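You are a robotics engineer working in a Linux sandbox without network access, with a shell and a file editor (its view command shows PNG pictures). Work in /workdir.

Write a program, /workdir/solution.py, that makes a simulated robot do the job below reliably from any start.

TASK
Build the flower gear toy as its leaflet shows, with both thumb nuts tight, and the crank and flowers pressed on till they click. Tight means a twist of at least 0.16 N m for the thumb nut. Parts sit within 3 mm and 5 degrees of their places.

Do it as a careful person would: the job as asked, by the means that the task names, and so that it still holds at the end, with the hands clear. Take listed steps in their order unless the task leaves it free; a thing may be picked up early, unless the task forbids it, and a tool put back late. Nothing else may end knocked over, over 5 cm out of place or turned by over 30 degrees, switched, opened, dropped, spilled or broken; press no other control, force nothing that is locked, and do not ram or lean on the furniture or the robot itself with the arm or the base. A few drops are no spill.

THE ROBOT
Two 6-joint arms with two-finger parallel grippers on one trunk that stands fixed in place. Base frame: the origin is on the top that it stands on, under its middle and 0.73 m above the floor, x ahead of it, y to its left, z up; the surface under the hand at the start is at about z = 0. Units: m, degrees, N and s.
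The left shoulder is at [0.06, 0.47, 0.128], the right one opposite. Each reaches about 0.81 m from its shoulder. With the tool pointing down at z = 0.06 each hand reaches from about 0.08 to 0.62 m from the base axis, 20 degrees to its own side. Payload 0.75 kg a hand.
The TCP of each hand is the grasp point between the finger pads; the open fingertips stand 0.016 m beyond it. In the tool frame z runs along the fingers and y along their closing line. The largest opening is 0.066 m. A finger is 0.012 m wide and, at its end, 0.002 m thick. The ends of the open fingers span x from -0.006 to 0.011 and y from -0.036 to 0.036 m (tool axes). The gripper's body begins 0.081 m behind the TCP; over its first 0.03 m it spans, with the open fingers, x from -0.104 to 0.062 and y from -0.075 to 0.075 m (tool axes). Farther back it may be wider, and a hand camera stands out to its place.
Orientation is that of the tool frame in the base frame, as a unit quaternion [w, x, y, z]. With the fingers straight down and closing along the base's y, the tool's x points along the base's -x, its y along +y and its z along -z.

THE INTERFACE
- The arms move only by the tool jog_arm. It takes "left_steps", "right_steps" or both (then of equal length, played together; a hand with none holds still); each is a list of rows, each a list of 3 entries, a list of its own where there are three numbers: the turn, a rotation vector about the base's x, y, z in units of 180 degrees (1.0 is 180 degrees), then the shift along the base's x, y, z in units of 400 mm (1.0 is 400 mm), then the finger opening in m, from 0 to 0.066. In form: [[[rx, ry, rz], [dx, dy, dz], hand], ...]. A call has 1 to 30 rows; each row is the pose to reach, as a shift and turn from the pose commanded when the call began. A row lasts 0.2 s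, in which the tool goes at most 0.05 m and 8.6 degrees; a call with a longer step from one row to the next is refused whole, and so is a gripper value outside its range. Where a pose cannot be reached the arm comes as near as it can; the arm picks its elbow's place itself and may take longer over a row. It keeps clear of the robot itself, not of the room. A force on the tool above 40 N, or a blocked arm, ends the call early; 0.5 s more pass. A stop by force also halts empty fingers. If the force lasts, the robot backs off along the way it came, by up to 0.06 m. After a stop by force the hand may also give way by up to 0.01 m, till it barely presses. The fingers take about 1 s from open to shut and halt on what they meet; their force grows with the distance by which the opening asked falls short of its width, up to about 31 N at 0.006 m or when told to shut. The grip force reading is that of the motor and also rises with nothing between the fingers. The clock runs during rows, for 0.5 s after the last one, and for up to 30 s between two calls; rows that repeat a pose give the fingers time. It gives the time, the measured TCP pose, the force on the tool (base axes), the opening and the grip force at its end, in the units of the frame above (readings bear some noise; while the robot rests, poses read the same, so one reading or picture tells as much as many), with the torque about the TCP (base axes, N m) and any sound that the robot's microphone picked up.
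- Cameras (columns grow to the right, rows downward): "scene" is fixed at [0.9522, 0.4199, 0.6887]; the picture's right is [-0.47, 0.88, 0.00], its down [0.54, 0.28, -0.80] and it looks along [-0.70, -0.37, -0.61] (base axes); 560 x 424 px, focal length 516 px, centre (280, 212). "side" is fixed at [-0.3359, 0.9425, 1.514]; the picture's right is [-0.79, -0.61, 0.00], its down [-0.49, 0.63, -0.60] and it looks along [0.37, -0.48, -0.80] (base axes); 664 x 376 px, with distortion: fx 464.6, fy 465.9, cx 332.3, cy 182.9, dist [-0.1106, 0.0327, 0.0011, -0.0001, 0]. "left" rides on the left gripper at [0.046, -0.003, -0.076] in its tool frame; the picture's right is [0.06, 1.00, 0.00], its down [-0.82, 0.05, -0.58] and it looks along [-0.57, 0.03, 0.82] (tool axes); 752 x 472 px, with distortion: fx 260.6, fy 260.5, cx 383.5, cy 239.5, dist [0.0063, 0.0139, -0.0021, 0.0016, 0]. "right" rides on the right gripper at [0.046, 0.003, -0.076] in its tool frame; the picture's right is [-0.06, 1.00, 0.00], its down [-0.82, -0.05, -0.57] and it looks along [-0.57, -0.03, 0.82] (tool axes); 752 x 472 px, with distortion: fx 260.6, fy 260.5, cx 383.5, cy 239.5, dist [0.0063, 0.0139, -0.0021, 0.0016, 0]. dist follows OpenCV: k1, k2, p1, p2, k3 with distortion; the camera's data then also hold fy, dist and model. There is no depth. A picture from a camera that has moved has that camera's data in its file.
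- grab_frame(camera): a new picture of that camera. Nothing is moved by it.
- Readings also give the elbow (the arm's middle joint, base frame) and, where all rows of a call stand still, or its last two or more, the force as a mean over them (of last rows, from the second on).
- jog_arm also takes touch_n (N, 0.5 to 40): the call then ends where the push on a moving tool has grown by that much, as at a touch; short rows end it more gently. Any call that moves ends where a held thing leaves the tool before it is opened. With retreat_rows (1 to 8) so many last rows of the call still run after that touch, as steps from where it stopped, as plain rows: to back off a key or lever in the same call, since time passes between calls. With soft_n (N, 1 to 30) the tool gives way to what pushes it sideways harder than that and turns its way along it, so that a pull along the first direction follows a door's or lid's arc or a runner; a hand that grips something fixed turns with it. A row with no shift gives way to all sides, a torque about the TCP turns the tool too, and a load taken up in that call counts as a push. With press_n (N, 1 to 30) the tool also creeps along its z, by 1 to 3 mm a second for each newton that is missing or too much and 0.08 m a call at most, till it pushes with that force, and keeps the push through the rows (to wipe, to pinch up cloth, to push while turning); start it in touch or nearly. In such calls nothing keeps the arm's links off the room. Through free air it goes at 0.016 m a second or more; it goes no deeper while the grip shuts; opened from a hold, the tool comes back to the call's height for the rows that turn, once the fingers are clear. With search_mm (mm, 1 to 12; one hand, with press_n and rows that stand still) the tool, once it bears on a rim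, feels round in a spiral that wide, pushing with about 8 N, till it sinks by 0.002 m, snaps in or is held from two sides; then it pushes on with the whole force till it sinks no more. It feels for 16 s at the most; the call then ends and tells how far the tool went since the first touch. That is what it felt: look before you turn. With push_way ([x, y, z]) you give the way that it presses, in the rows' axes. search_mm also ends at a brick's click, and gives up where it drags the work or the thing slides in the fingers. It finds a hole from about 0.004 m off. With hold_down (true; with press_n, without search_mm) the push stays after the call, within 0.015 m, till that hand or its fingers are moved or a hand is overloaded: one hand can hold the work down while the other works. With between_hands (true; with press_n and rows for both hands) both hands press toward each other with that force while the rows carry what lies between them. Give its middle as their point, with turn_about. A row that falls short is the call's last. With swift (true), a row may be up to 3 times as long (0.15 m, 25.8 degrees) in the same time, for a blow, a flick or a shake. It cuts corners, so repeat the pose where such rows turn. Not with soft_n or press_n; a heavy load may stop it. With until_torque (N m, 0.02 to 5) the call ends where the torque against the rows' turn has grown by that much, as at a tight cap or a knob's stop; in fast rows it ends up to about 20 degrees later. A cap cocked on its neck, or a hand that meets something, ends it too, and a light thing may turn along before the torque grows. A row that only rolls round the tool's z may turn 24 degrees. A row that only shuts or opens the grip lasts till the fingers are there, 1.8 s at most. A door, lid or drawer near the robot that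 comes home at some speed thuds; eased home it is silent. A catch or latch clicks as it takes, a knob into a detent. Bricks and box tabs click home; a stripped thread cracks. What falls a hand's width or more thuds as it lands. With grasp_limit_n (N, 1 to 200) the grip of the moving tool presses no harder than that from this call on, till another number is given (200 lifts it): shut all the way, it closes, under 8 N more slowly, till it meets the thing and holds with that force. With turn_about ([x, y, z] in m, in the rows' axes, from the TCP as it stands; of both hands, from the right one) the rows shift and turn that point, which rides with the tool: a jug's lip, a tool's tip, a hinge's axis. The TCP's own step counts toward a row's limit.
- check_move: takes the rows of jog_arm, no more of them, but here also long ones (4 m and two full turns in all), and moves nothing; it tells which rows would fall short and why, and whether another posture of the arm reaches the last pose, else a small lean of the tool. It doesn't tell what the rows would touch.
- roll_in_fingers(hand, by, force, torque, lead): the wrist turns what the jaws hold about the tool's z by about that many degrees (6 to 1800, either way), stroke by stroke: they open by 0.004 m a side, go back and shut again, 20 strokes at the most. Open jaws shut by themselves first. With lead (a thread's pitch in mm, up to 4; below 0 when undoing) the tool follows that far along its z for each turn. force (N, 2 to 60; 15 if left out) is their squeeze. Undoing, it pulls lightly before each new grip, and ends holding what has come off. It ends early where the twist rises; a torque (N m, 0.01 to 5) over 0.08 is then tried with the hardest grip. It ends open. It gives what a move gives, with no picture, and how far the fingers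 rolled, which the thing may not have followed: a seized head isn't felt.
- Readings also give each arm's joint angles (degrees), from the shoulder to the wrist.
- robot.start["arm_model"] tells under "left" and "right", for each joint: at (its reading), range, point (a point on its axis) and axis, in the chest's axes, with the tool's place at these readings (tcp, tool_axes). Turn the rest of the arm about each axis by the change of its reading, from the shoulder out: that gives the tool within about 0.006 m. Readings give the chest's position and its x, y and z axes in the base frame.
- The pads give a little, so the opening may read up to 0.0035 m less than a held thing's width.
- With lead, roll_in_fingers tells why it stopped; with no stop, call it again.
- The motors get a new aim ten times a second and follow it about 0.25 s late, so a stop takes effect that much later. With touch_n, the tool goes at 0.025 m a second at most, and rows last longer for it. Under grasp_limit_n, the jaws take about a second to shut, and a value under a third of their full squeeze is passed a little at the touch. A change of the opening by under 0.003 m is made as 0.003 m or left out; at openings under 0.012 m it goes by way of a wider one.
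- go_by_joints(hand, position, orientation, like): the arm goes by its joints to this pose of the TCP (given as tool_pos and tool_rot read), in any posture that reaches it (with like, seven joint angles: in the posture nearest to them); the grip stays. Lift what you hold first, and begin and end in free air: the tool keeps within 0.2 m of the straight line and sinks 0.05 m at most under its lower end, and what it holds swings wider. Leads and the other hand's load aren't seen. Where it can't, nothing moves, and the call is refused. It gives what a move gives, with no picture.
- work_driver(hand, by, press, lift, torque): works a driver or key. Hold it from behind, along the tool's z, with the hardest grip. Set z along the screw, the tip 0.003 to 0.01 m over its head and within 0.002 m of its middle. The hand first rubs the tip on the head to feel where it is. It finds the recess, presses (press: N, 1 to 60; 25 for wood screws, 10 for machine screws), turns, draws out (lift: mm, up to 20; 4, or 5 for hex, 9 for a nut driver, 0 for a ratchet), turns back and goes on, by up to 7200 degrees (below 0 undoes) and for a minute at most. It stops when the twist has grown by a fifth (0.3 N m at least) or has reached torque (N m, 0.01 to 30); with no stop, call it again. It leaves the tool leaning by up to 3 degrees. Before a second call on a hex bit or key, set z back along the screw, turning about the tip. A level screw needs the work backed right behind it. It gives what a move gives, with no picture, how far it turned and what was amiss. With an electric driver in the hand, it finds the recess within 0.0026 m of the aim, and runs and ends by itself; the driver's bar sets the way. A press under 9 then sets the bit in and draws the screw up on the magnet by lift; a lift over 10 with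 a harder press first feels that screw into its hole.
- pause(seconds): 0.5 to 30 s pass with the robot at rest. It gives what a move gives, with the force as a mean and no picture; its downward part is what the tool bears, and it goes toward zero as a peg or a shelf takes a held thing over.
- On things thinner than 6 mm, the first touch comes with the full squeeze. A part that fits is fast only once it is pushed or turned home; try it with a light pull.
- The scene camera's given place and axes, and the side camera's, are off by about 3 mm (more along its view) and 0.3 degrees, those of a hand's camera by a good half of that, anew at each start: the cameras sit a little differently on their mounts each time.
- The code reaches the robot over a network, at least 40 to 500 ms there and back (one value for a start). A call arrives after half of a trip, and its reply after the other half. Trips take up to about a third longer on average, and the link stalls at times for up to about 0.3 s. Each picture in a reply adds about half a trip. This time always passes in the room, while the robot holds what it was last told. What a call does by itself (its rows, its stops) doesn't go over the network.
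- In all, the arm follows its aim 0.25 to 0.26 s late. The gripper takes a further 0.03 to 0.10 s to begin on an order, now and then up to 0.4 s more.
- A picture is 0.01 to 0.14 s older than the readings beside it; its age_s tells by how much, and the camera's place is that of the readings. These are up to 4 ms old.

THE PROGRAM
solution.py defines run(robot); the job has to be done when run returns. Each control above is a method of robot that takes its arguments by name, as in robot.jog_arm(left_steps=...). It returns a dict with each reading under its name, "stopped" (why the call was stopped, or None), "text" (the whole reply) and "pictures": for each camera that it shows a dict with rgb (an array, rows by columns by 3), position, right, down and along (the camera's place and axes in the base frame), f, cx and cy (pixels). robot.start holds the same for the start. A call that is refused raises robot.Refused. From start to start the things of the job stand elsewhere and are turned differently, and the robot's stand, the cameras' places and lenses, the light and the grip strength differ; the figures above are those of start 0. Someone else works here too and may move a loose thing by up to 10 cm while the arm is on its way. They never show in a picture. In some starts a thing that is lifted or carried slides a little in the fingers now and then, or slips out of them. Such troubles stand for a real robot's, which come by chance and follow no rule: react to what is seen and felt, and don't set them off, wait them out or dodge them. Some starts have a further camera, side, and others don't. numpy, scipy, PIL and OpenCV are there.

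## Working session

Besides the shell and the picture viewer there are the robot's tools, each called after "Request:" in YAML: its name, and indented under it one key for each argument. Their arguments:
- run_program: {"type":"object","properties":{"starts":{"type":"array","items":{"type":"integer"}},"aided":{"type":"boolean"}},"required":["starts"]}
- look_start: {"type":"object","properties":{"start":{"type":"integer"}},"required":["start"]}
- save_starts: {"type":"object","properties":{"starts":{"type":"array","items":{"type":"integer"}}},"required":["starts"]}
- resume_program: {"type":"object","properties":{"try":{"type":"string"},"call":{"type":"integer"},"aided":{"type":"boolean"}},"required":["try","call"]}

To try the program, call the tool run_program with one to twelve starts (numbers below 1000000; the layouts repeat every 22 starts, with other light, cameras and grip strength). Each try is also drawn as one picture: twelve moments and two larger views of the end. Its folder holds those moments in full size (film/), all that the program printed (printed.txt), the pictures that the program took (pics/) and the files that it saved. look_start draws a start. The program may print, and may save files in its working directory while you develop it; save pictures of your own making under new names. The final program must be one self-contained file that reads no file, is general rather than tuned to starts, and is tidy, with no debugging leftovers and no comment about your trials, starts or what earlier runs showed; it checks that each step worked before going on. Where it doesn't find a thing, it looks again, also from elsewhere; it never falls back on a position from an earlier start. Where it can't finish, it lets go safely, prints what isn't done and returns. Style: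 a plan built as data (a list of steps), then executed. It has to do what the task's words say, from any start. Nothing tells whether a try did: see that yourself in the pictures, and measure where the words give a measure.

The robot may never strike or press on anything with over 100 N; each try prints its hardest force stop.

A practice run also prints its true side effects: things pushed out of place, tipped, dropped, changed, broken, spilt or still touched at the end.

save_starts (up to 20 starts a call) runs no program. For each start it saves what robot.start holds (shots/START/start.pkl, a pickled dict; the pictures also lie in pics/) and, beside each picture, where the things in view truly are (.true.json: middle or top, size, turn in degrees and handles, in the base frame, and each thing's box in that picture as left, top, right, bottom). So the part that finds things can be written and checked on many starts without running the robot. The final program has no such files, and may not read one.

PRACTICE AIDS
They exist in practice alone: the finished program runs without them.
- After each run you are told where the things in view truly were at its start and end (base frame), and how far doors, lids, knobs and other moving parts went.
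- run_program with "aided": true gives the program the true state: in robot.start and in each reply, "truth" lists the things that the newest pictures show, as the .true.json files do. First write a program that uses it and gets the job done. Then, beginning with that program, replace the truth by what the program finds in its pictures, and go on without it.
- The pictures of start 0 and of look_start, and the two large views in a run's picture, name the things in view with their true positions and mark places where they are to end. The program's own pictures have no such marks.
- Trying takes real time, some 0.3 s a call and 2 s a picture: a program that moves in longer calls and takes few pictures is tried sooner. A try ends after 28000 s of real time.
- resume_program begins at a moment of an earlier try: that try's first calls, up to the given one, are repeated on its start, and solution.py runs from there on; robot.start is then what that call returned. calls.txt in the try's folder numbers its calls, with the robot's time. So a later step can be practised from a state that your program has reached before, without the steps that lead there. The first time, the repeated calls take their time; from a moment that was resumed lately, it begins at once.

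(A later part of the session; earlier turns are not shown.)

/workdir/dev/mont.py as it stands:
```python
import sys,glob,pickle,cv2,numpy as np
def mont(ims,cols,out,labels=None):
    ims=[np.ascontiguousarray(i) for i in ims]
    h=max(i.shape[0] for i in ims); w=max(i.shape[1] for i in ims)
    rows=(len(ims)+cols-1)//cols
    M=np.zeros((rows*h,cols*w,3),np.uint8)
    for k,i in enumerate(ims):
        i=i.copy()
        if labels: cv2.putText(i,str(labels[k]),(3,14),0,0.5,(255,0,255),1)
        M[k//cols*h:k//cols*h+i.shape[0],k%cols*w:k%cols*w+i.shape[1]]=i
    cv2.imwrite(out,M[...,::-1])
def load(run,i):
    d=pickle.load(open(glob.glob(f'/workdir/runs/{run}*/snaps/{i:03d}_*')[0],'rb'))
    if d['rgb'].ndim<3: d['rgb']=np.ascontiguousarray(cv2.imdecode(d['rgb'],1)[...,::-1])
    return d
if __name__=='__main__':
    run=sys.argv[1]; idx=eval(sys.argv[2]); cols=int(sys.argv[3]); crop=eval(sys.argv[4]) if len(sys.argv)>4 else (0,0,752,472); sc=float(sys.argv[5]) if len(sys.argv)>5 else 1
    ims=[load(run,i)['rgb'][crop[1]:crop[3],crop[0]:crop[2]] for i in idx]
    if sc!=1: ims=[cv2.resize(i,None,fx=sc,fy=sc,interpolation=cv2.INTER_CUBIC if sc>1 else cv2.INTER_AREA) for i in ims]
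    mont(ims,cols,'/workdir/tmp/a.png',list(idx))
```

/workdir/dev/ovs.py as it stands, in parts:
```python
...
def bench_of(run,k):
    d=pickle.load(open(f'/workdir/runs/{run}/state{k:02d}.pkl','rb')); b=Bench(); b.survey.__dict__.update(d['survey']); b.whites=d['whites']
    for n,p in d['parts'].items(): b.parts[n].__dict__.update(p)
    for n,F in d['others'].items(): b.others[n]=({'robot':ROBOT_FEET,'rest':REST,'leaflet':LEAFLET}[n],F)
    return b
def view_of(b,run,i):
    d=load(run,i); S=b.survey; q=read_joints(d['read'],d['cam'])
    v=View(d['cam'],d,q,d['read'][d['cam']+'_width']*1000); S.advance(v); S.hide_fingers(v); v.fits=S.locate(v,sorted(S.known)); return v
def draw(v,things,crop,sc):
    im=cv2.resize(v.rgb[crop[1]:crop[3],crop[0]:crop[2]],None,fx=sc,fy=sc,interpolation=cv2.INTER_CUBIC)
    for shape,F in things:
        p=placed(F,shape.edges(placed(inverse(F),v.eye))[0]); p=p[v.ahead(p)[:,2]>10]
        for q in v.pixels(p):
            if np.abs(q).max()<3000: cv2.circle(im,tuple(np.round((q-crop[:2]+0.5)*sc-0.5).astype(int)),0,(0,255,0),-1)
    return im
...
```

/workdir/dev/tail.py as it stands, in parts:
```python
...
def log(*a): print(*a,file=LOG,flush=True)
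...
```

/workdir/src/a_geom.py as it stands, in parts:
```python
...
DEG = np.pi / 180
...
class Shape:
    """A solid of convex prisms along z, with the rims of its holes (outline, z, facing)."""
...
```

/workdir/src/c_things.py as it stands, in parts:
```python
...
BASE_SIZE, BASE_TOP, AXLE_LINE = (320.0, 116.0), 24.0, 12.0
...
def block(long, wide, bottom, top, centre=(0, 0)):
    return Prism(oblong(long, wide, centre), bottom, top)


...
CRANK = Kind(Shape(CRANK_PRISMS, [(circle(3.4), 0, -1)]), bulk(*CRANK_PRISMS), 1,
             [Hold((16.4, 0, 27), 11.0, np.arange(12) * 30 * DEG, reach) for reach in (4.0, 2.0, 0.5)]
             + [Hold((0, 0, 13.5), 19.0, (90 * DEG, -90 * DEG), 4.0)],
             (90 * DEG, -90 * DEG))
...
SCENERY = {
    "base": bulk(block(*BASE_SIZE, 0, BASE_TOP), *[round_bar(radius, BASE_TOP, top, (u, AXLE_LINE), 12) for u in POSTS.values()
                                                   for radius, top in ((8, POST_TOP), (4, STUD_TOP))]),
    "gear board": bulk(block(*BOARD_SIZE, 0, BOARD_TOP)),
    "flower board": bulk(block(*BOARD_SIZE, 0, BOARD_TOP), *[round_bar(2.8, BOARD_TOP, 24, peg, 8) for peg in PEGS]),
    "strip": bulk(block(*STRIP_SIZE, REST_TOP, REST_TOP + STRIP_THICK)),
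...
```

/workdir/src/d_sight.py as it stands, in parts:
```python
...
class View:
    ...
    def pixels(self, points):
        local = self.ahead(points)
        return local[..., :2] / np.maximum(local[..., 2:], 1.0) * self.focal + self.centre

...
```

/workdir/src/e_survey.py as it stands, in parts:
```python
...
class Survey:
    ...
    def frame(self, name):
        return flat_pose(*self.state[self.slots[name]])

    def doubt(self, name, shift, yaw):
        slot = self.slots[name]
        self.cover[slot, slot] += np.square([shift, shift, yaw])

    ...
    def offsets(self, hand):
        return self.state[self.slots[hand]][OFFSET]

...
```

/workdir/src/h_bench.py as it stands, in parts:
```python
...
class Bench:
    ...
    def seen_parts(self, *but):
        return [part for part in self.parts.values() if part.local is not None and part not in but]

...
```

```bash
cd /workdir/dev; cat > t_crank.py <<'EOF'
from ovs import *
import re
ims=[]
for run in ('034_start59','034_start61'):
    b=bench_of(run,18); p=b.parts['crank']; print(run,p.frame, b.survey.frame('base')[:3,3],b.survey.frame('flower board')[:3,3])
    best=[]
    for i in range(0,60):
        d=load(run,i); 
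        t=[t for t in d['truth'] if 'crank' in t['name']]
        if t: best.append((np.linalg.norm(np.array(d['position'])-t[0]['centre']),i,t[0]))
    best.sort(key=lambda x:x[0]); print(best[0])
    for _,i,_ in best[:3]:
        b=bench_of(run,1); v=view_of(b,run,i); c=v.pixels(b.parts['crank'].middle).astype(int)
        crop=(max(c[0]-80,0),max(c[1]-60,0),c[0]+80,c[1]+60)
        ims.append(draw(v,[(CRANK.shape,b.parts['crank'].frame)],crop,3.4))
mont(ims,3,'/workdir/tmp/a.png')
EOF
python3 t_crank.py
```

```text
034_start59 [[   0.38   -0.92   -0.06  291.99]
 [  -0.1    -0.11    0.99 -176.37]
 [  -0.92   -0.37   -0.14   24.87]
 [   0.      0.      0.      1.  ]] [265.8   19.37   0.  ] [ 312.9  -289.62    0.  ]
(np.float64(0.1830153272269839), 55, {'name': 'green crank', 'centre': [0.29, -0.16, 0.017], 'size': [0.032, 0.019, 0.036], 'yaw': -13.0, 'tilt': 97, 'foot_top_z': [-0.003, 0.037]})
034_start61 [[   0.23   -0.96   -0.16  334.5 ]
 [  -0.09   -0.18    0.98 -226.38]
 [  -0.97   -0.21   -0.13   25.19]
 [   0.      0.      0.      1.  ]] [272.62 -20.8    0.  ] [ 309.68 -339.66    0.  ]
(np.float64(0.2013059363257825), 47, {'name': 'green crank', 'centre': [0.334, -0.21, 0.017], 'size': [0.032, 0.019, 0.036], 'yaw': -18.0, 'tilt': 96, 'foot_top_z': [-0.002, 0.036]})
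```

View /workdir/tmp/a.png

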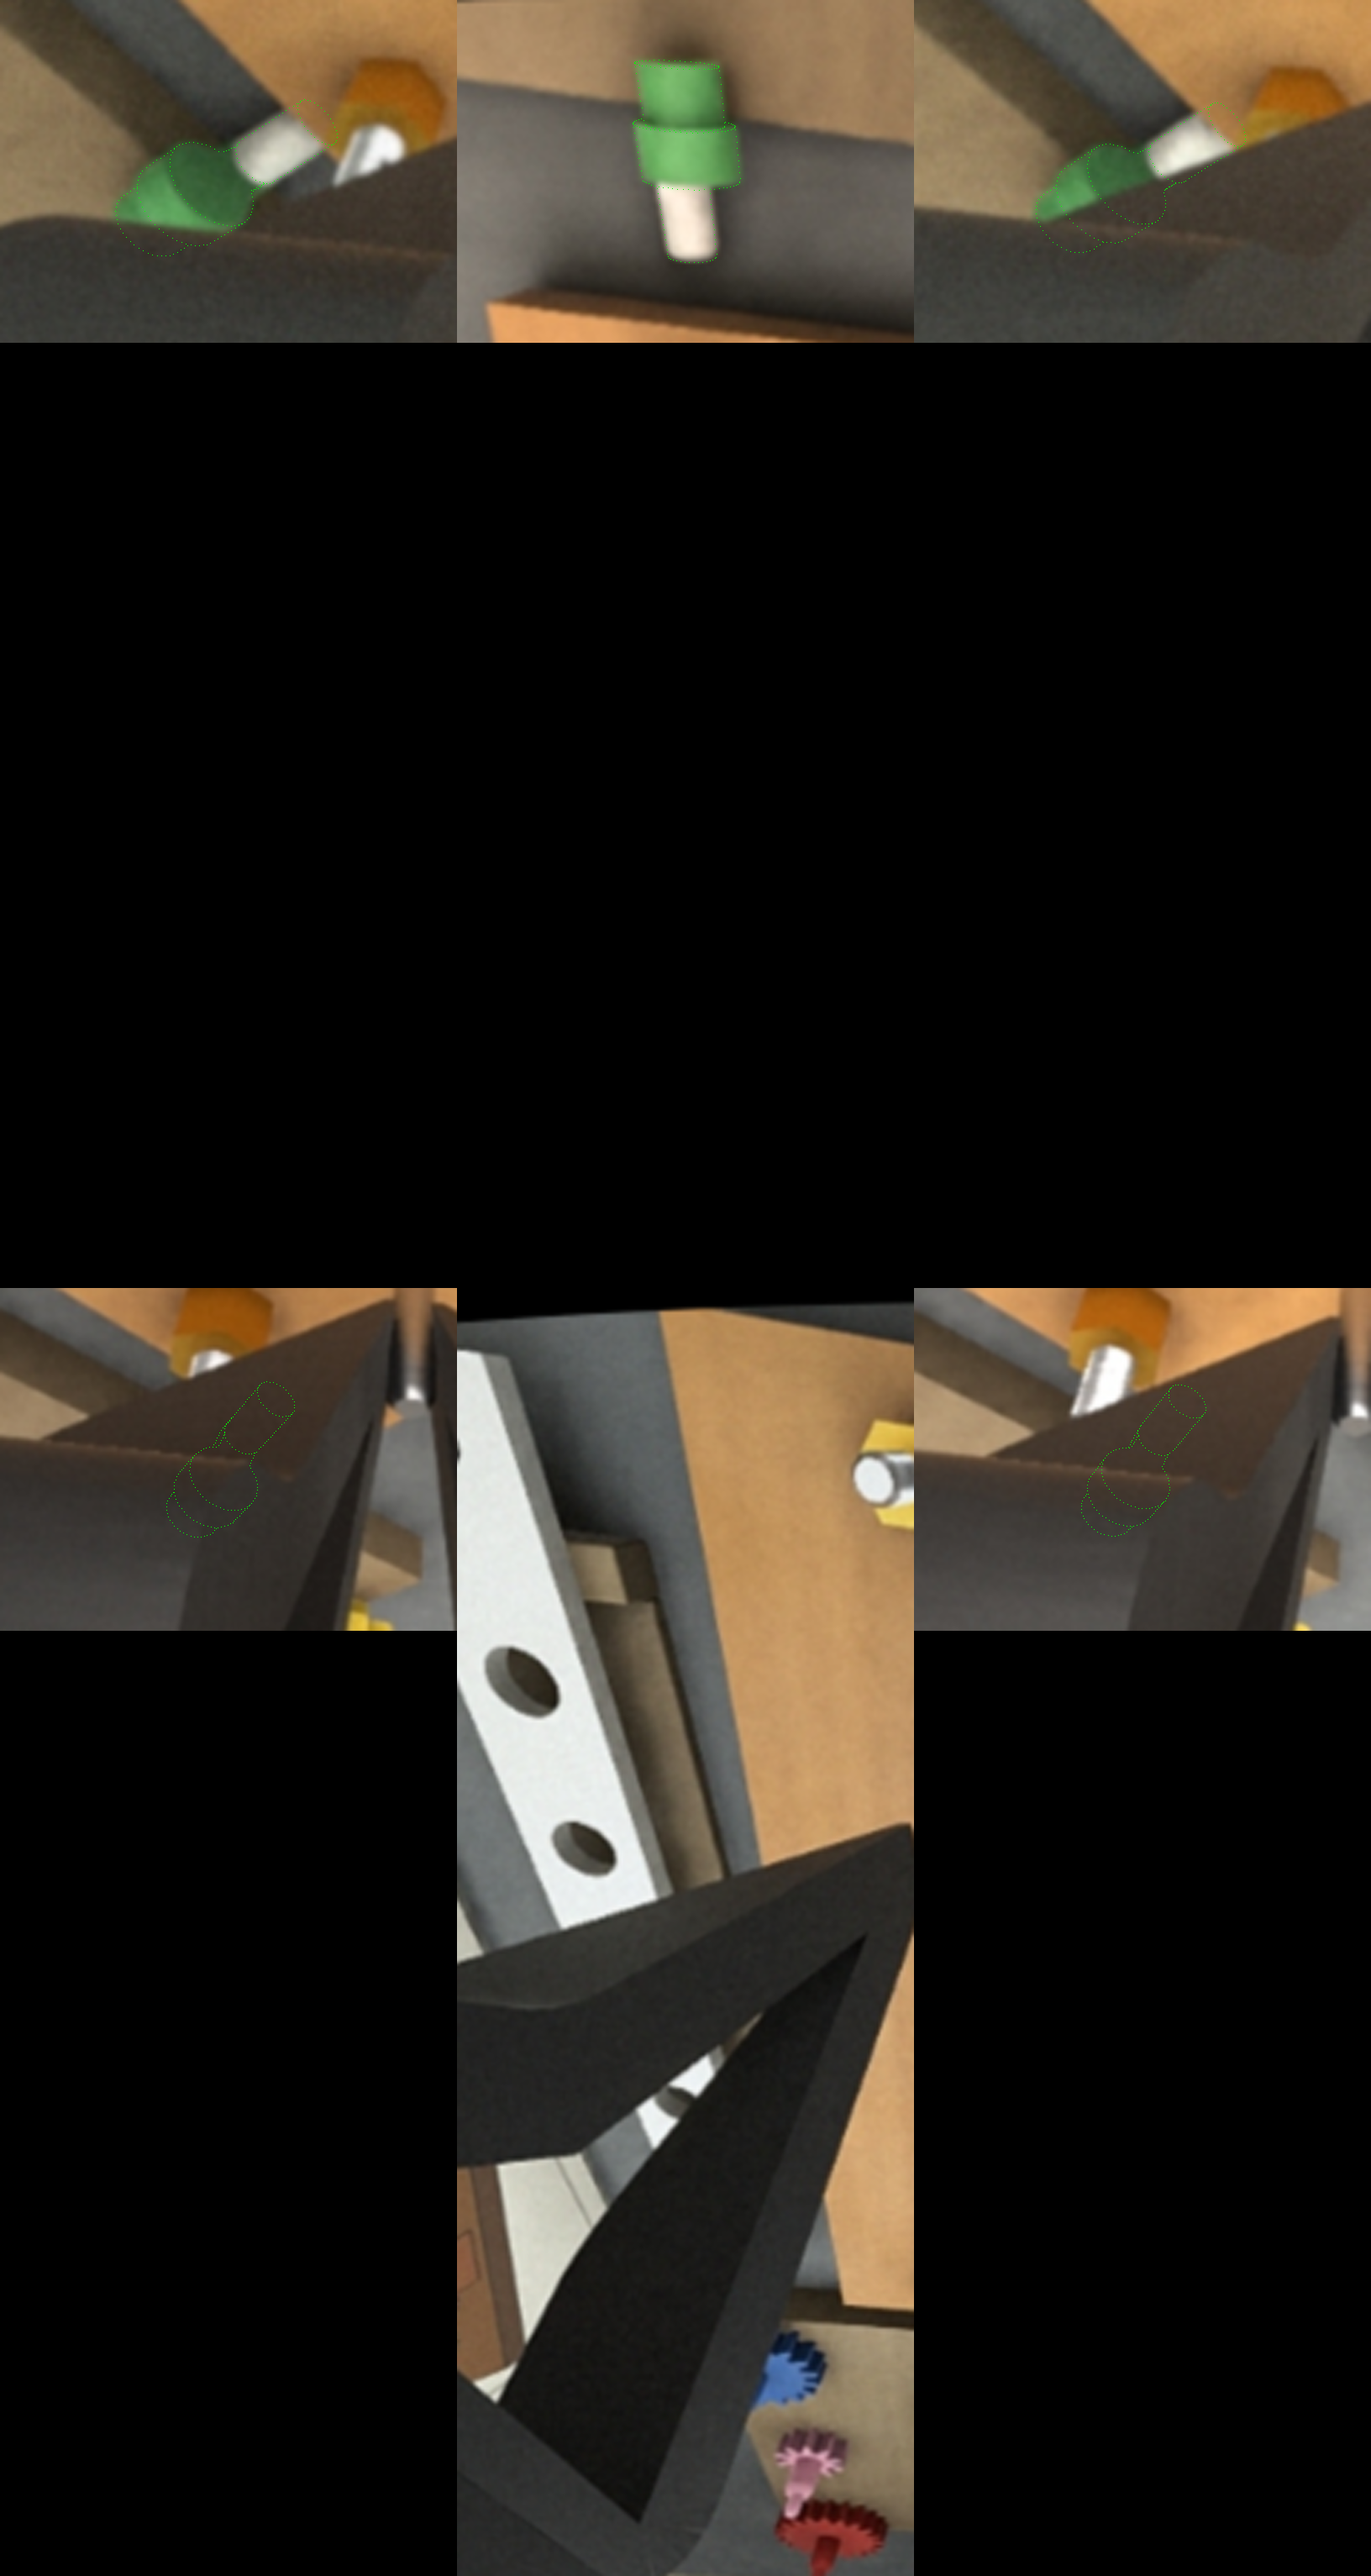

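```bash
cd /workdir; sed -n '/first turn 7.42/,/TROUBLE/p' runs/034_start63/log.txt | cut -c1-150; sed -n '/STEP 13/,/TROUBLE/p' runs/034_start46/log.txt | cut -c1-150 | tail -32; sed -n '/was not found/,$p' runs/034_start63/log.txt | grep -v "  look" | cut -c1-150 | tail -32
```

```text
  first turn 7.424512734742784 1.5363038176911061 156.71515844019254
  look 100 {'base': True, 'flower': True} 1.2
  nut 0.79 6.662499999999987 6.776090476832053
  stroke 156.51902458625287 None 0.04 25.3
  look 101 {'base': True, 'flower': True} 4.4
  nut 0.80 5.868038308129769 6.073583947806824
  stroke 156.6062262038094 None -0.03 25.1
  look 102 {'base': True, 'flower': True} 3.0
  nut 0.08 5.165228995710265 4.945391101420753
  look 103 {'base': True, 'flower': True, 'gear b': True} 6.7
  look 104 {'base': True, 'flower': True} 3.6
  inspected 0.19 [-2.29 -0.65  8.26 -0.33  0.67 13.89]
TROUBLE fit_nut ('right',) call 339 the right nut did not stay on its stud 
STEP 13 fit_nut ['left'] call 399 t 766.0 real 1122 cpu 29
  plan 8.3 2 legs, checks 8
 leg right hold 27.0 from [ 189.92 -222.07    0.36] tilt0 yaw1 to [165.  -0.   0.] tilt0 yaw74 (40.0, 35.0)
  look 116 {'base': True, 'flower': True} 0.8
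  before 0.74 [-0.38 -0.22  0.47  0.05  0.14 -1.6 ]
  grasp [ 0.76  0.29 -0.01  0.25  0.12 -0.09] width 27.0 27.0
  look 117 {'base': True} 4.4
  held 0.86 [ 0.16 -0.03 -0.65 -0.22  0.19  0.22]
  laid at 1.350137961487674 [1.9, 4.2, 12.5]
  look 118 {'gear b': False, 'base': True} 0.3
  lies 0.65 [-0.09  0.84  1.98  2.44 -0.    0.15]
  plan 7.1 1 legs, checks 2
 leg left hold 27.0 from [164.93  -0.21   0.29] tilt2 yaw-75 to [294.42 108.56  44.4 ] tilt0 yaw-32 (40.0, 35.0)
  look 119 {'base': True} 0.5
  before 0.80 [ 0.22 -1.03  0.16 -2.39  0.42 -0.94]
  grasp [-0.21  0.63  0.11 -0.04 -0.22  0.47] width 25.2 27.0
  look 120 {'base': True, 'gear b': True} 5.9
  held 0.15 [-0.78 -0.1  -0.11 -0.28 -3.17  0.23]
  look 121 {'base': True, 'gear b': True} 2.9
  held 0.16 [-0.11 -0.06  0.03 -0.1  -0.65  0.3 ]
  peck [-0. -0.] [ 0.93  0.26  7.33  0.05  0.06 -0.19] [-4.6, 7.4, 11.8]
  first turn 7.32759033859444 6.5734673817867915 157.9818507795291
  look 122 {'base': True, 'gear b': True} 2.4
  nut 0.06 6.662499999999973 7.946970127094858
  look 123 {'base': True, 'flower': True, 'gear b': True} 4.5
  look 124 {'base': True, 'gear b': True} 3.2
  inspected 0.10 [  3.25   1.11   8.18   3.13 -17.63  30.45]
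TROUBLE fit_nut ('left',) call 431 the left nut did not stay on its stud 
TROUBLE fit_nut ('right',) call 390 the right nut was not found 
  base again {'base': True, 'flower board': True}
spot [ 306. -214.   10.] 0.18 right nut (array([ 300.98, -193.1 ,   36.34]), 51)
  base again {'base': True, 'gear board': True}
TROUBLE fit_nut ('right',) call 448 the right nut was not found 
  base again {'base': True, 'flower board': True}
spot [ 302. -202.   30.] 0.62 right nut (array([ 294.58, -170.41,   56.01]), 0)
  plan 4.1 1 legs, checks 2
 leg right hold 27.0 from [ 294.57 -170.37   49.51] tilt0 yaw63 to [ 294.55 -170.29   44.4 ] tilt0 yaw28 (40.0, 35.0)
  before 0.70 [-0.13 -0.22  0.21  0.1   0.13 -2.92]
  grasp [-0.04 -2.3  -0.05 -0.04  0.22  0.01] width 25.1 27.0
  base again {'base': False, 'flower board': True}
  held 0.72 [ 0.43  0.09  0.7  -0.71  3.12 -4.79]
  held 0.73 [ 0.1   0.01  0.06 -0.21  0.34 -0.93]
  peck [-0. -0.] [ 5.29 -8.67  5.56 -0.92  0.07 -0.33] [-1.0, -5.7, 18.6]
  first turn 5.564674197534551 2.2485446176367248 156.73023739541497
  nut 0.07 6.662499999999973 7.168773350072854
  inspected 0.32 [  2.82  -3.54   2.2   -8.91 -23.69  -2.27]
TROUBLE fit_nut ('right',) call 493 the right nut did not stay on its stud 
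  base again {'base': True, 'flower board': True}
TROUBLE fit_nut ('right',) call 544 the right nut was not found 
spot [ 310. -202.   30.] 0.25 right nut (array([ 302.09, -184.88,   51.33]), 73)
TROUBLE fit_nut ('right',) call 602 the right nut was not found 
spot [ 310. -202.   30.] 0.27 right nut (array([ 300.58, -181.09,   55.95]), 78)
TROUBLE fit_nut ('right',) call 660 the right nut was not found 
GAVE UP
END call 663 real 1348 cpu 57 MB 201
```

```bash
cd /workdir/dev; cat > t_ov.py <<'EOF'
"""python3 t_ov.py RUN STATE "idx" crop scale cols : overlays base edges + parts after replaying looks"""
from ovs import *
run=sys.argv[1]; b=bench_of(run,int(sys.argv[2])); idx=eval(sys.argv[3]); crop=eval(sys.argv[4]); sc=float(sys.argv[5]); ims=[]
for i in idx:
    b.survey.doubt('base',1.5,0.5*DEG); v=view_of(b,run,i); d=load(run,i)
    print(i,v.fits,b.survey.state[b.survey.slots['base']]*[1,1,1/DEG],[(t['name'],t['centre'],t.get('yaw'),t.get('tilt')) for t in d['truth'] if any(k in t['name'] for k in sys.argv[7:])])
    ims.append(draw(v,[(SCENERY['base'],b.survey.frame('base')),(Shape([block(*BASE_SIZE,0,BASE_TOP)],step=2),b.survey.frame('base'))]+[(p.kind.shape,p.frame) for p in b.seen_parts() if p.anchor=='base'],crop,sc))
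mont(ims,int(sys.argv[6]),'/workdir/tmp/a.png',list(idx))
EOF
python3 t_ov.py 034_start63 12 "[100,101,102,103]" "(0,0,752,472)" 1.0 2 nut stud base; python3 t_ov.py 034_start46 13 "[120,121,122]" "(0,0,752,472)" 1.0 2 nut >/tmp/o.txt; cat /tmp/o.txt;  python3 t_ov.py 034_start63 12 "[100,101,102,103]" "(0,0,752,472)" 1.0 2 >/dev/null
```

```text
100 {'base': True, 'flower board': True} [283.4  -23.09 -92.86] [('gear toy base', [0.288, -0.024, 0.027], -92.0, 0)]
101 {'base': True, 'flower board': True} [285.8  -24.69 -92.56] [('gear toy base', [0.29, -0.026, 0.027], -92.0, 0)]
102 {'base': True, 'flower board': True} [286.98 -23.96 -92.  ] [('gear toy base', [0.292, -0.031, 0.027], -91.0, 0)]
103 {'base': True, 'flower board': True, 'gear board': True} [286.87 -23.44 -91.7 ] [('gear toy base', [0.292, -0.031, 0.027], -91.0, 0)]
120 {'base': True, 'gear board': True} [277.77 -31.2  -92.09] [('thumb nut', [0.296, 0.111, 0.084], 154.0, 1), ('thumb nut', [0.279, -0.171, 0.051], 72.0, 0)]
121 {'base': True, 'gear board': True} [277.87 -31.16 -92.06] [('thumb nut', [0.295, 0.11, 0.075], 154.0, 1), ('thumb nut', [0.279, -0.171, 0.051], 72.0, 0)]
122 {'base': True, 'gear board': True} [277.49 -31.18 -92.16] [('thumb nut', [0.25, 0.108, 0.031], -92.0, 180), ('thumb nut', [0.279, -0.171, 0.051], 72.0, 0)]
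```

View /workdir/tmp/a.png

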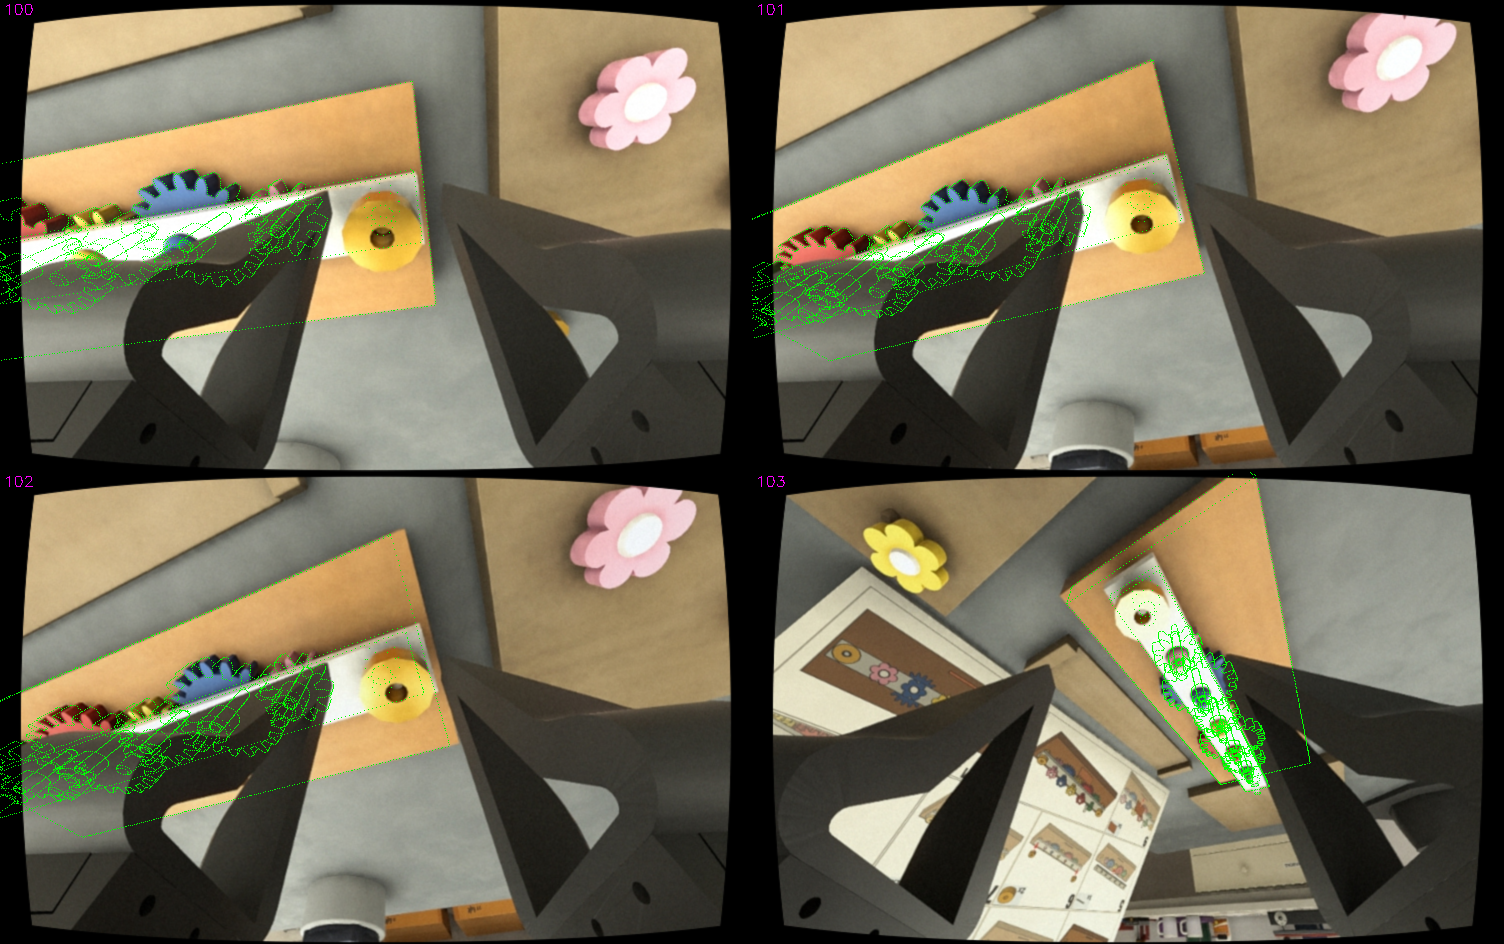

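```bash
cd /workdir/dev; grep -B1 "held 0.[012][0-9]" ../runs/034_*/log.txt ../runs/033_*/log.txt | grep -v "^--" | cut -c9-120; cat > t_held.py <<'EOF'
from ovs import *
ims=[]
for run,st,i in eval(sys.argv[1]):
    d=load(run,i); ims.append(cv2.resize(d['rgb'][150:330,290:480],None,fx=2,fy=2,interpolation=cv2.INTER_CUBIC))
    print(run,i,d['read'][d['cam']+'_tool_pos'],d['read'][d['cam']+'_width'],[(t['centre'],t['tilt']) for t in d['truth'] if 'nut' in t['name']])
mont(ims,4,'/workdir/tmp/a.png')
EOF
```

```text
034_start46/log.txt-  look 120 {'base': True, 'gear b': True} 5.9
034_start46/log.txt:  held 0.15 [-0.78 -0.1  -0.11 -0.28 -3.17  0.23]
034_start46/log.txt-  look 121 {'base': True, 'gear b': True} 2.9
034_start46/log.txt:  held 0.16 [-0.11 -0.06  0.03 -0.1  -0.65  0.3 ]
034_start58/log.txt-  look 89 {'flower': True} 5.9
034_start58/log.txt:  held 0.03 [ 0.13  0.11  0.06  0.02 -0.02 -0.17]
034_start59/log.txt-  look 103 {'base': True, 'gear b': True} 7.3
034_start59/log.txt:  held 0.11 [-1.83 -0.02  0.08  0.    0.78 -0.2 ]
034_start59/log.txt-  look 104 {'base': True, 'gear b': True} 3.0
034_start59/log.txt:  held 0.13 [-0.3   0.01 -0.12  0.01 -0.88 -0.01]
033_start56/log.txt-  look 154 {'base': True, 'flower': True} 9.4
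033_start56/log.txt:  held 0.24 [-0.15  0.17  0.82 -0.09 -1.48 -1.12]
```

```bash
cd /workdir/dev; python3 t_held.py "[('034_start46',13,117),('034_start46',13,120),('034_start46',13,121),('034_start58',12,88),('034_start58',12,89),('034_start59',13,102),('034_start59',13,103),('034_start59',13,104)]"; grep -A12 "look 88 " ../runs/034_start58/log.txt | cut -c1-140;  grep -A8 "look 104 " ../runs/034_start59/log.txt | cut -c1-140
```

```text
034_start46 117 [0.1639, -0.0074, 0.0426] 0.027 [([0.16, 0.0, 0.025], 1), ([0.279, -0.171, 0.051], 0)]
034_start46 120 [0.2956, 0.1077, 0.0942] 0.0252 [([0.296, 0.111, 0.084], 1), ([0.279, -0.171, 0.051], 0)]
034_start46 121 [0.2948, 0.1076, 0.0848] 0.0252 [([0.295, 0.11, 0.075], 1), ([0.279, -0.171, 0.051], 0)]
034_start58 88 [0.1849, -0.026, 0.0507] 0.0389 [([0.173, -0.108, 0.007], 0), ([0.167, 0.003, 0.013], 90)]
034_start58 89 [0.2828, -0.2826, 0.0582] 0.0249 [([0.173, -0.108, 0.007], 0), ([0.273, -0.294, 0.045], 0)]
034_start59 102 [0.1613, -0.0032, 0.0511] 0.0382 [([0.163, -0.001, 0.007], 0), ([0.271, -0.119, 0.051], 0)]
034_start59 103 [0.2869, 0.1629, 0.0947] 0.0248 [([0.289, 0.164, 0.082], 1), ([0.271, -0.119, 0.051], 0)]
034_start59 104 [0.2868, 0.163, 0.0855] 0.0248 [([0.289, 0.164, 0.073], 1), ([0.271, -0.119, 0.051], 0)]
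  look 88 {'base': True} 1.6
  before 0.76 [ 0.04  0.55 -0.58  1.97 -2.8  -0.29]
  grasp [ 0.6   1.46 -0.91 -0.14  0.36 -0.1 ] width 25.2 27.0
  look 89 {'flower': True} 5.9
  held 0.03 [ 0.13  0.11  0.06  0.02 -0.02 -0.17]
  laid at 0.545737443958302 [-1.8, -2.3, 7.7]
  look 90 {'flower': True} 0.7
  lies 0.06 [ 0.38 -0.98 -0.06  0.52 -0.19 -0.06]
  look 91 {'base': True, 'flower': True} 1.7
  look 92 {'base': True, 'flower': True} 0.8
  look 93 {'flower': True} 2.2
spot [ 280.02 -290.27   22.23] 0.67 right nut (array([ 274.94, -295.67,   23.93]), 0)
  plan 10.1 1 legs, checks 2
  look 104 {'base': True, 'gear b': True} 3.0
  held 0.13 [-0.3   0.01 -0.12  0.01 -0.88 -0.01]
  peck [-0. -0.] [ 0.1  -0.78  8.03 -0.13  0.01 -0.13] [-1.2, 3.2, 15.9]
  first turn 8.031014150809213 4.0676183794055945 157.49168394596745
  look 105 {'base': True, 'gear b': True} 2.5
  nut 0.84 6.662499999999987 7.594238223198218
  stroke 157.37982419162117 None 0.10 25.2
  look 106 {'base': True, 'gear b': True} 2.6
  nut 0.82 6.68319716697728 6.722928826529078
```

View /workdir/tmp/a.png

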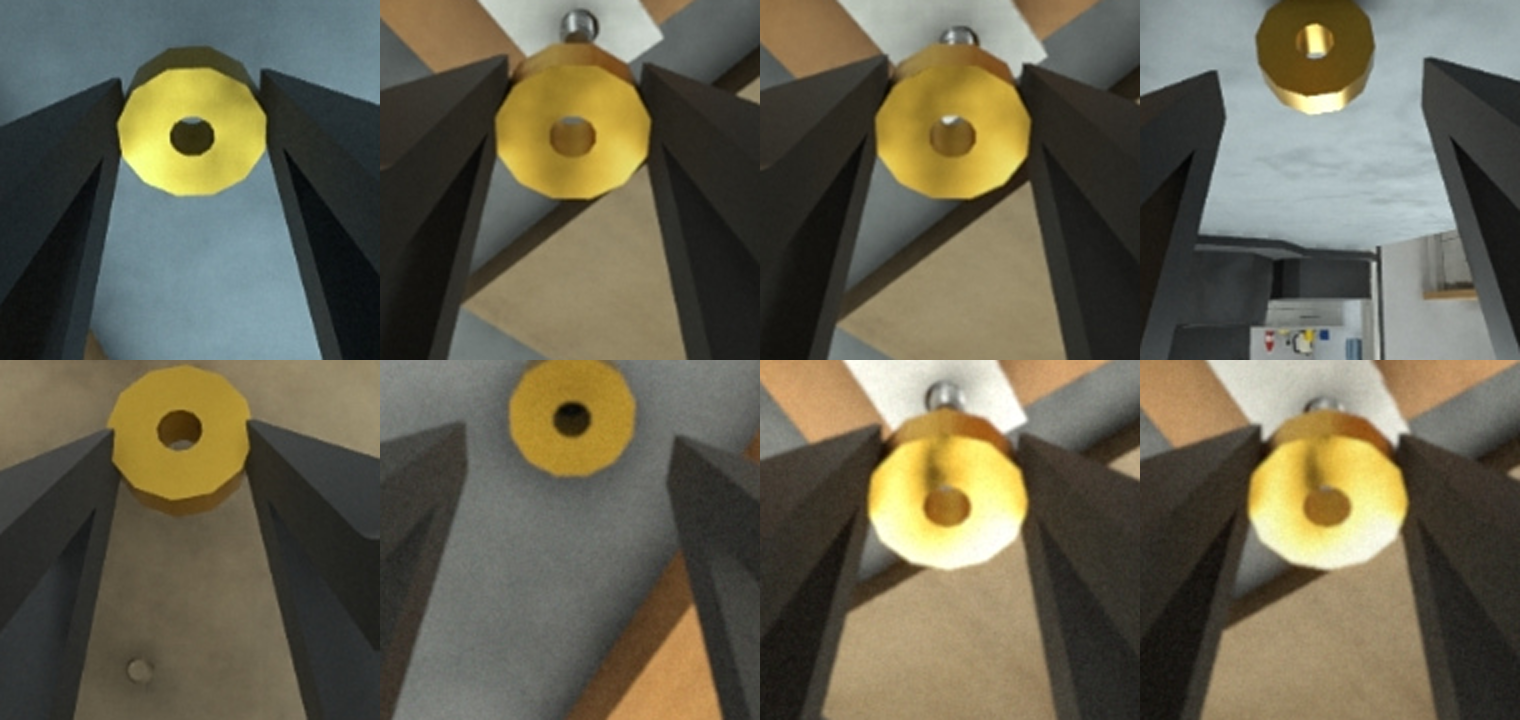

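```bash
cd /workdir; grep -v "  look\|found" runs/034_start62/log.txt | cut -c1-330 | head -30; cd dev; python3 - <<'EOF'
from ovs import *
L=pickle.load(open('/workdir/runs/034_start62/log.pkl','rb'))
for c,name,kw,r in L[-22:]:
    k=[k for k in kw if k.endswith('steps')]
    print(c,name,k,len(kw[k[0]]) if k else '',r['right_tool_pos'],r['right_joint angles'],r['stopped'])
EOF
grep -h ">>" ../runs/03[134]*/log.txt | grep -v "click\|snap\|twist\|torque\|left the tool" | cut -c1-200 | head -30
```

```text
STEP 0 survey_table [] call 0 t 0.0 real 0 cpu 0
spot [410. 378.  20.] 0.71 red gear (array([421.65, 366.97,  33.89]), 0)
   >> 62 jog_arm right hand out of reach, approached as far as the arm can: row 5 (row 5: the arm would meet the robot's body; short by 0.0 m and 3.0 degrees)
   >> 65 jog_arm right hand out of reach, approached as far as the arm can: row 12 (row 12: the arm would meet the robot's body; short by 0.022 m and 0.0 degrees)
spot [ 190. -394.   10.] 0.55 red flower (array([ 185.3 , -389.68,   16.1 ]), 91)
spot [386. 290.  30.] 0.59 pink gear (array([388.63, 292.82,  34.11]), 0)
spot [ 358. -218.   20.] 0.63 pink flower (array([ 356.59, -216.92,   16.97]), 90)
spot [286. 226.  20.] 0.71 green gear (array([291.75, 225.73,  34.19]), 0)
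spot [ 410. -278.   30.] 0.56 crank (array([ 412.51, -289.36,   25.45]), 91)
spot [370. 222.  30.] 0.71 blue gear (array([383.74, 217.84,  34.05]), 0)
spot [ 274. -370.   30.] 0.64 blue flower (array([ 278.8 , -369.99,   27.46]), 2)
spot [286. 334.  30.] 0.66 yellow gear (array([284.6 , 337.83,  34.06]), 0)
spot [ 322. -274.   30.] 0.72 yellow flower (array([ 327.  , -269.97,   27.31]), 2)
   >> 70 jog_arm right hand out of reach, approached as far as the arm can: row 2 (row 2: joint 6 at its end (1 is at the shoulder); short by 0.009 m and 6.0 degrees)
TROUBLE survey_table () call 71 there is no free way to a place 
   >> 73 jog_arm right hand out of reach, approached as far as the arm can: row 1 (row 1: joint 6 at its end (1 is at the shoulder); short by 0.002 m and 7.0 degrees)
TROUBLE survey_table () call 73 there is no free way to a place 
TROUBLE survey_table () call 75 there is no free way to a place 
TROUBLE survey_table () call 77 there is no free way to a place 
TROUBLE survey_table () call 79 there is no free way to a place 
TROUBLE survey_table () call 81 there is no free way to a place 
TROUBLE survey_table () call 83 there is no free way to a place 
GAVE UP
TROUBLE withdraw there is no free way to a place Traceback (most recent call last):
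  File "solution.py", line 2087, in withdraw
    self.park(hand)
    ~~~~~~~~~^^^^^^
  File "solution.py", line 1520, in park
    hand.travel(parked(hand.hand))
    ~~~~~~~~~~~^^^^^^^^^^^^^^^^^^^
68 jog_arm ['right_steps'] 16 [0.1896, -0.3601, 0.1098] [41.7, -18.9, 0.0, 134.7, -1.2, 81.4, -169.7] None
70 jog_arm ['right_steps'] 20 [0.1862, -0.3615, 0.1162] [43.8, -19.3, 0.0, 134.0, -2.6, 83.8, -172.9] None
72 jog_arm ['left_steps'] 1 [0.1864, -0.3614, 0.1164] [43.9, -19.3, 0.0, 134.0, -2.6, 83.8, -172.9] None
73 jog_arm ['right_steps'] 13 [0.1862, -0.3607, 0.1167] [44.7, -19.4, 0.0, 133.9, -3.1, 83.8, -173.0] None
74 jog_arm ['left_steps'] 1 [0.1863, -0.3606, 0.1169] [44.7, -19.4, 0.0, 133.9, -3.1, 83.8, -173.0] None
75 jog_arm ['right_steps'] 1 [0.1855, -0.3587, 0.1176] [45.8, -19.4, 0.0, 133.8, -3.5, 83.9, -173.0] None
76 jog_arm ['left_steps'] 1 [0.1856, -0.3587, 0.1178] [45.8, -19.4, 0.0, 133.7, -3.5, 83.9, -173.0] None
77 jog_arm ['right_steps'] 1 [0.1848, -0.3567, 0.1185] [46.5, -19.4, 0.0, 133.5, -3.6, 84.0, -173.0] None
78 jog_arm ['left_steps'] 1 [0.1848, -0.3567, 0.1189] [46.5, -19.4, 0.0, 133.5, -3.6, 84.1, -173.0] None
79 jog_arm ['right_steps'] 1 [0.1842, -0.3545, 0.1202] [47.6, -19.4, 0.0, 133.2, -4.0, 84.3, -173.0] None
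80 jog_arm ['left_steps'] 1 [0.1844, -0.3544, 0.1204] [47.6, -19.4, 0.0, 133.2, -4.0, 84.4, -173.0] None
81 jog_arm ['right_steps'] 1 [0.1836, -0.3526, 0.1218] [48.6, -19.4, 0.0, 132.9, -4.3, 84.6, -173.0] None
82 jog_arm ['left_steps'] 1 [0.1838, -0.3527, 0.1219] [48.6, -19.4, 0.0, 132.9, -4.4, 84.6, -173.0] None
83 jog_arm ['right_steps'] 1 [0.1829, -0.3513, 0.1227] [49.1, -19.4, 0.0, 132.7, -4.4, 84.8, -173.1] None
84 jog_arm ['left_steps'] 1 [0.1828, -0.3509, 0.1229] [49.3, -19.4, 0.0, 132.7, -4.5, 84.8, -173.1] None
85 jog_arm ['right_steps'] 1 [0.1823, -0.35, 0.1238] [49.7, -19.4, 0.0, 132.5, -4.5, 85.0, -173.1] None
86 jog_arm ['left_steps'] 1 [0.1825, -0.3498, 0.124] [49.7, -19.4, 0.0, 132.4, -4.5, 85.0, -173.1] None
87 jog_arm ['right_steps'] 1 [0.1816, -0.3482, 0.1256] [50.3, -19.5, 0.0, 132.2, -4.6, 85.3, -173.1] None
88 jog_arm ['left_steps'] 1 [0.1817, -0.3481, 0.1259] [50.4, -19.4, 0.0, 132.1, -4.6, 85.3, -173.1] None
89 jog_arm ['right_steps'] 1 [0.18, -0.3464, 0.1267] [51.2, -19.4, 0.0, 132.0, -4.7, 85.5, -173.1] None
90 jog_arm ['left_steps'] 1 [0.1801, -0.3463, 0.1268] [51.3, -19.5, 0.0, 132.0, -4.7, 85.5, -173.1] None
91 jog_arm ['right_steps'] 1 [0.1802, -0.3462, 0.127] [51.3, -19.5, 0.0, 131.9, -4.7, 85.5, -173.1] None
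   >> 62 jog_arm right hand out of reach, approached as far as the arm can: row 5 (row 5: the arm would meet the robot's body; short by 0.0 m and 3.0 degrees)
   >> 65 jog_arm right hand out of reach, approached as far as the arm can: row 12 (row 12: the arm would meet the robot's body; short by 0.022 m and 0.0 degrees)
   >> 70 jog_arm right hand out of reach, approached as far as the arm can: row 2 (row 2: joint 6 at its end (1 is at the shoulder); short by 0.009 m and 6.0 degrees)
   >> 73 jog_arm right hand out of reach, approached as far as the arm can: row 1 (row 1: joint 6 at its end (1 is at the shoulder); short by 0.002 m and 7.0 degrees)
```

```bash
cd /workdir/dev; python3 - <<'EOF'
from ovs import *
L=pickle.load(open('/workdir/runs/034_start62/log.pkl','rb'))
for c,name,kw,r in L:
    k=[k for k in kw if k.endswith('steps')]
    if 56<c<74: print(c,name,k,len(kw[k[0]]) if k else '',r['right_tool_pos'],r['right_joint angles'],r['stopped'],r['right_force'])
    if c in(62,70): print(r['text'][:900]); print({k:v for k,v in r.items() if not k.startswith(('left','right','text'))})
d=pickle.load(open('/workdir/runs/034_start62/state99.pkl','rb')); b=bench_of('034_start62',99)
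print(b.survey.offsets('right')/DEG, d['hands']['right']['aim']/DEG)
import glob
s=pickle.load(open(glob.glob('/workdir/shots/*/start.pkl')[0],'rb'))
for j in s['arm_model']['right']['joints']: print(j)
EOF
```

```text
57 jog_arm ['right_steps'] 7 [0.2957, -0.4548, 0.1881] [6.1, -21.5, 0.0, 119.5, -2.9, 83.9, 9.8] None [7.8, 0.7, 0.3]
59 jog_arm ['right_steps'] 30 [0.1953, -0.4018, 0.0791] [23.2, -20.3, 0.0, 142.3, 2.8, 73.9, -155.2] None [0.5, -1.1, 3.2]
60 jog_arm ['right_steps'] 1 [0.1948, -0.4011, 0.0783] [23.5, -20.1, 0.0, 142.4, 2.8, 73.8, -155.2] None [0.7, 0.1, 2.8]
62 jog_arm ['right_steps'] 8 [0.1933, -0.4057, 0.0772] [16.4, -22.9, 0.0, 144.7, 7.2, 72.1, -138.8] None [5.3, 2.8, 1.1]
t: 93.7
left_tool_pos: [0.2206, 0.3392, 0.2103]
left_tool_rot: [-0.022, -0.007, 1.0, -0.012]
left_force: [0.8, 0.5, -0.2]
left_moment: [-0.01, -0.03, -0.01]
left_width: 0.066
left_finger_force: 0.1
left_joint angles: [36.6, -28.1, 0.0, 120.1, 2.7, 89.1, 37.3]
left_elbow: [-0.0111, 0.5231, 0.4209]
right_tool_pos: [0.1933, -0.4057, 0.0772]
right_tool_rot: [0.008, 0.962, -0.239, -0.133]
right_force: [5.3, 2.8, 1.1]
right_moment: [-0.12, 0.19, 0.08]
right_width: 0.0658
right_finger_force: 0.1
right_joint angles: [16.4, -22.9, 0.0, 144.7, 7.2, 72.1, -138.8]
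right_elbow: [0.001, -0.488, 0.428]
right hand out of reach, approached as far as the arm can: row 5 (row 5: the arm would meet the robot's body; short by 0.0 m and 3.0 degrees)
right joints allow a turn about the tool's z of: [0.0, -30.0]
chest position: [0.0001, -0.0002, 0.1279]
chest axes: [[1.0, 0.0, 0.0], [0.0, 1.0, 0.0], [0.0, 0.0, 1
{'stopped': None, 't': 93.7, 'chest position': [0.0001, -0.0002, 0.1279], 'chest axes': [[1.0, 0.0, 0.0], [0.0, 1.0, 0.0], [0.0, 0.0, 1.0]]}
64 jog_arm ['right_steps'] 30 [0.1878, -0.3976, 0.1502] [38.9, -33.9, 0.0, 136.2, -7.0, 86.6, 48.9] None [3.0, 2.9, 2.4]
65 jog_arm ['right_steps'] 13 [0.1874, -0.39, 0.1028] [53.5, -31.2, 0.0, 145.4, -16.5, 75.2, 127.4] None [0.8, -0.4, 4.5]
67 jog_arm ['right_steps'] 30 [0.1869, -0.3699, 0.1731] [42.6, -24.6, 0.0, 126.7, -3.5, 95.9, -85.6] None [-3.1, -3.8, -2.1]
68 jog_arm ['right_steps'] 16 [0.1896, -0.3601, 0.1098] [41.7, -18.9, 0.0, 134.7, -1.2, 81.4, -169.7] None [0.2, 0.7, 3.3]
70 jog_arm ['right_steps'] 20 [0.1862, -0.3615, 0.1162] [43.8, -19.3, 0.0, 134.0, -2.6, 83.8, -172.9] None [0.2, 1.3, -6.0]
t: 124.3
left_tool_pos: [0.2205, 0.3392, 0.2104]
left_tool_rot: [-0.022, -0.007, 1.0, -0.013]
left_force: [0.0, 0.7, 0.4]
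left_moment: [-0.02, 0.03, 0.0]
left_width: 0.066
left_finger_force: 0.2
left_joint angles: [36.6, -28.1, 0.0, 120.1, 2.7, 89.1, 37.3]
left_elbow: [-0.0111, 0.5231, 0.4209]
right_tool_pos: [0.1862, -0.3615, 0.1162]
right_tool_rot: [0.088, 0.935, 0.317, -0.135]
right_force: [0.2, 1.3, -6.0]
right_moment: [0.15, -0.14, -0.29]
right_width: 0.0658
right_finger_force: 0.0
right_joint angles: [43.8, -19.3, 0.0, 134.0, -2.6, 83.8, -172.9]
right_elbow: [0.0288, -0.5001, 0.4309]
right hand out of reach, approached as far as the arm can: row 2 (row 2: joint 6 at its end (1 is at the shoulder); short by 0.009 m and 6.0 degrees)
right joints allow a turn about the tool's z of: [350.0, 0.0]
chest position: [0.0001, -0.0002, 0.1279]
chest axes: [[1.0, 0.0, 0.0], [0.0, 1.0, 0.0], [0
{'stopped': None, 't': 124.3, 'chest position': [0.0001, -0.0002, 0.1279], 'chest axes': [[1.0, 0.0, 0.0], [0.0, 1.0, 0.0], [0.0, 0.0, 1.0]]}
72 jog_arm ['left_steps'] 1 [0.1864, -0.3614, 0.1164] [43.9, -19.3, 0.0, 134.0, -2.6, 83.8, -172.9] None [0.0, 1.6, -5.0]
73 jog_arm ['right_steps'] 13 [0.1862, -0.3607, 0.1167] [44.7, -19.4, 0.0, 133.9, -3.1, 83.8, -173.0] None [0.4, -0.3, -4.7]
[-0.77 -0.63 -0.03  3.1  -1.19 -4.6 ] [  48.59  -19.8   132.64   -4.33   84.84 -172.99]Traceback (most recent call last):
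  File "<stdin>", line 11, in <module>
KeyError: 'joints'
```

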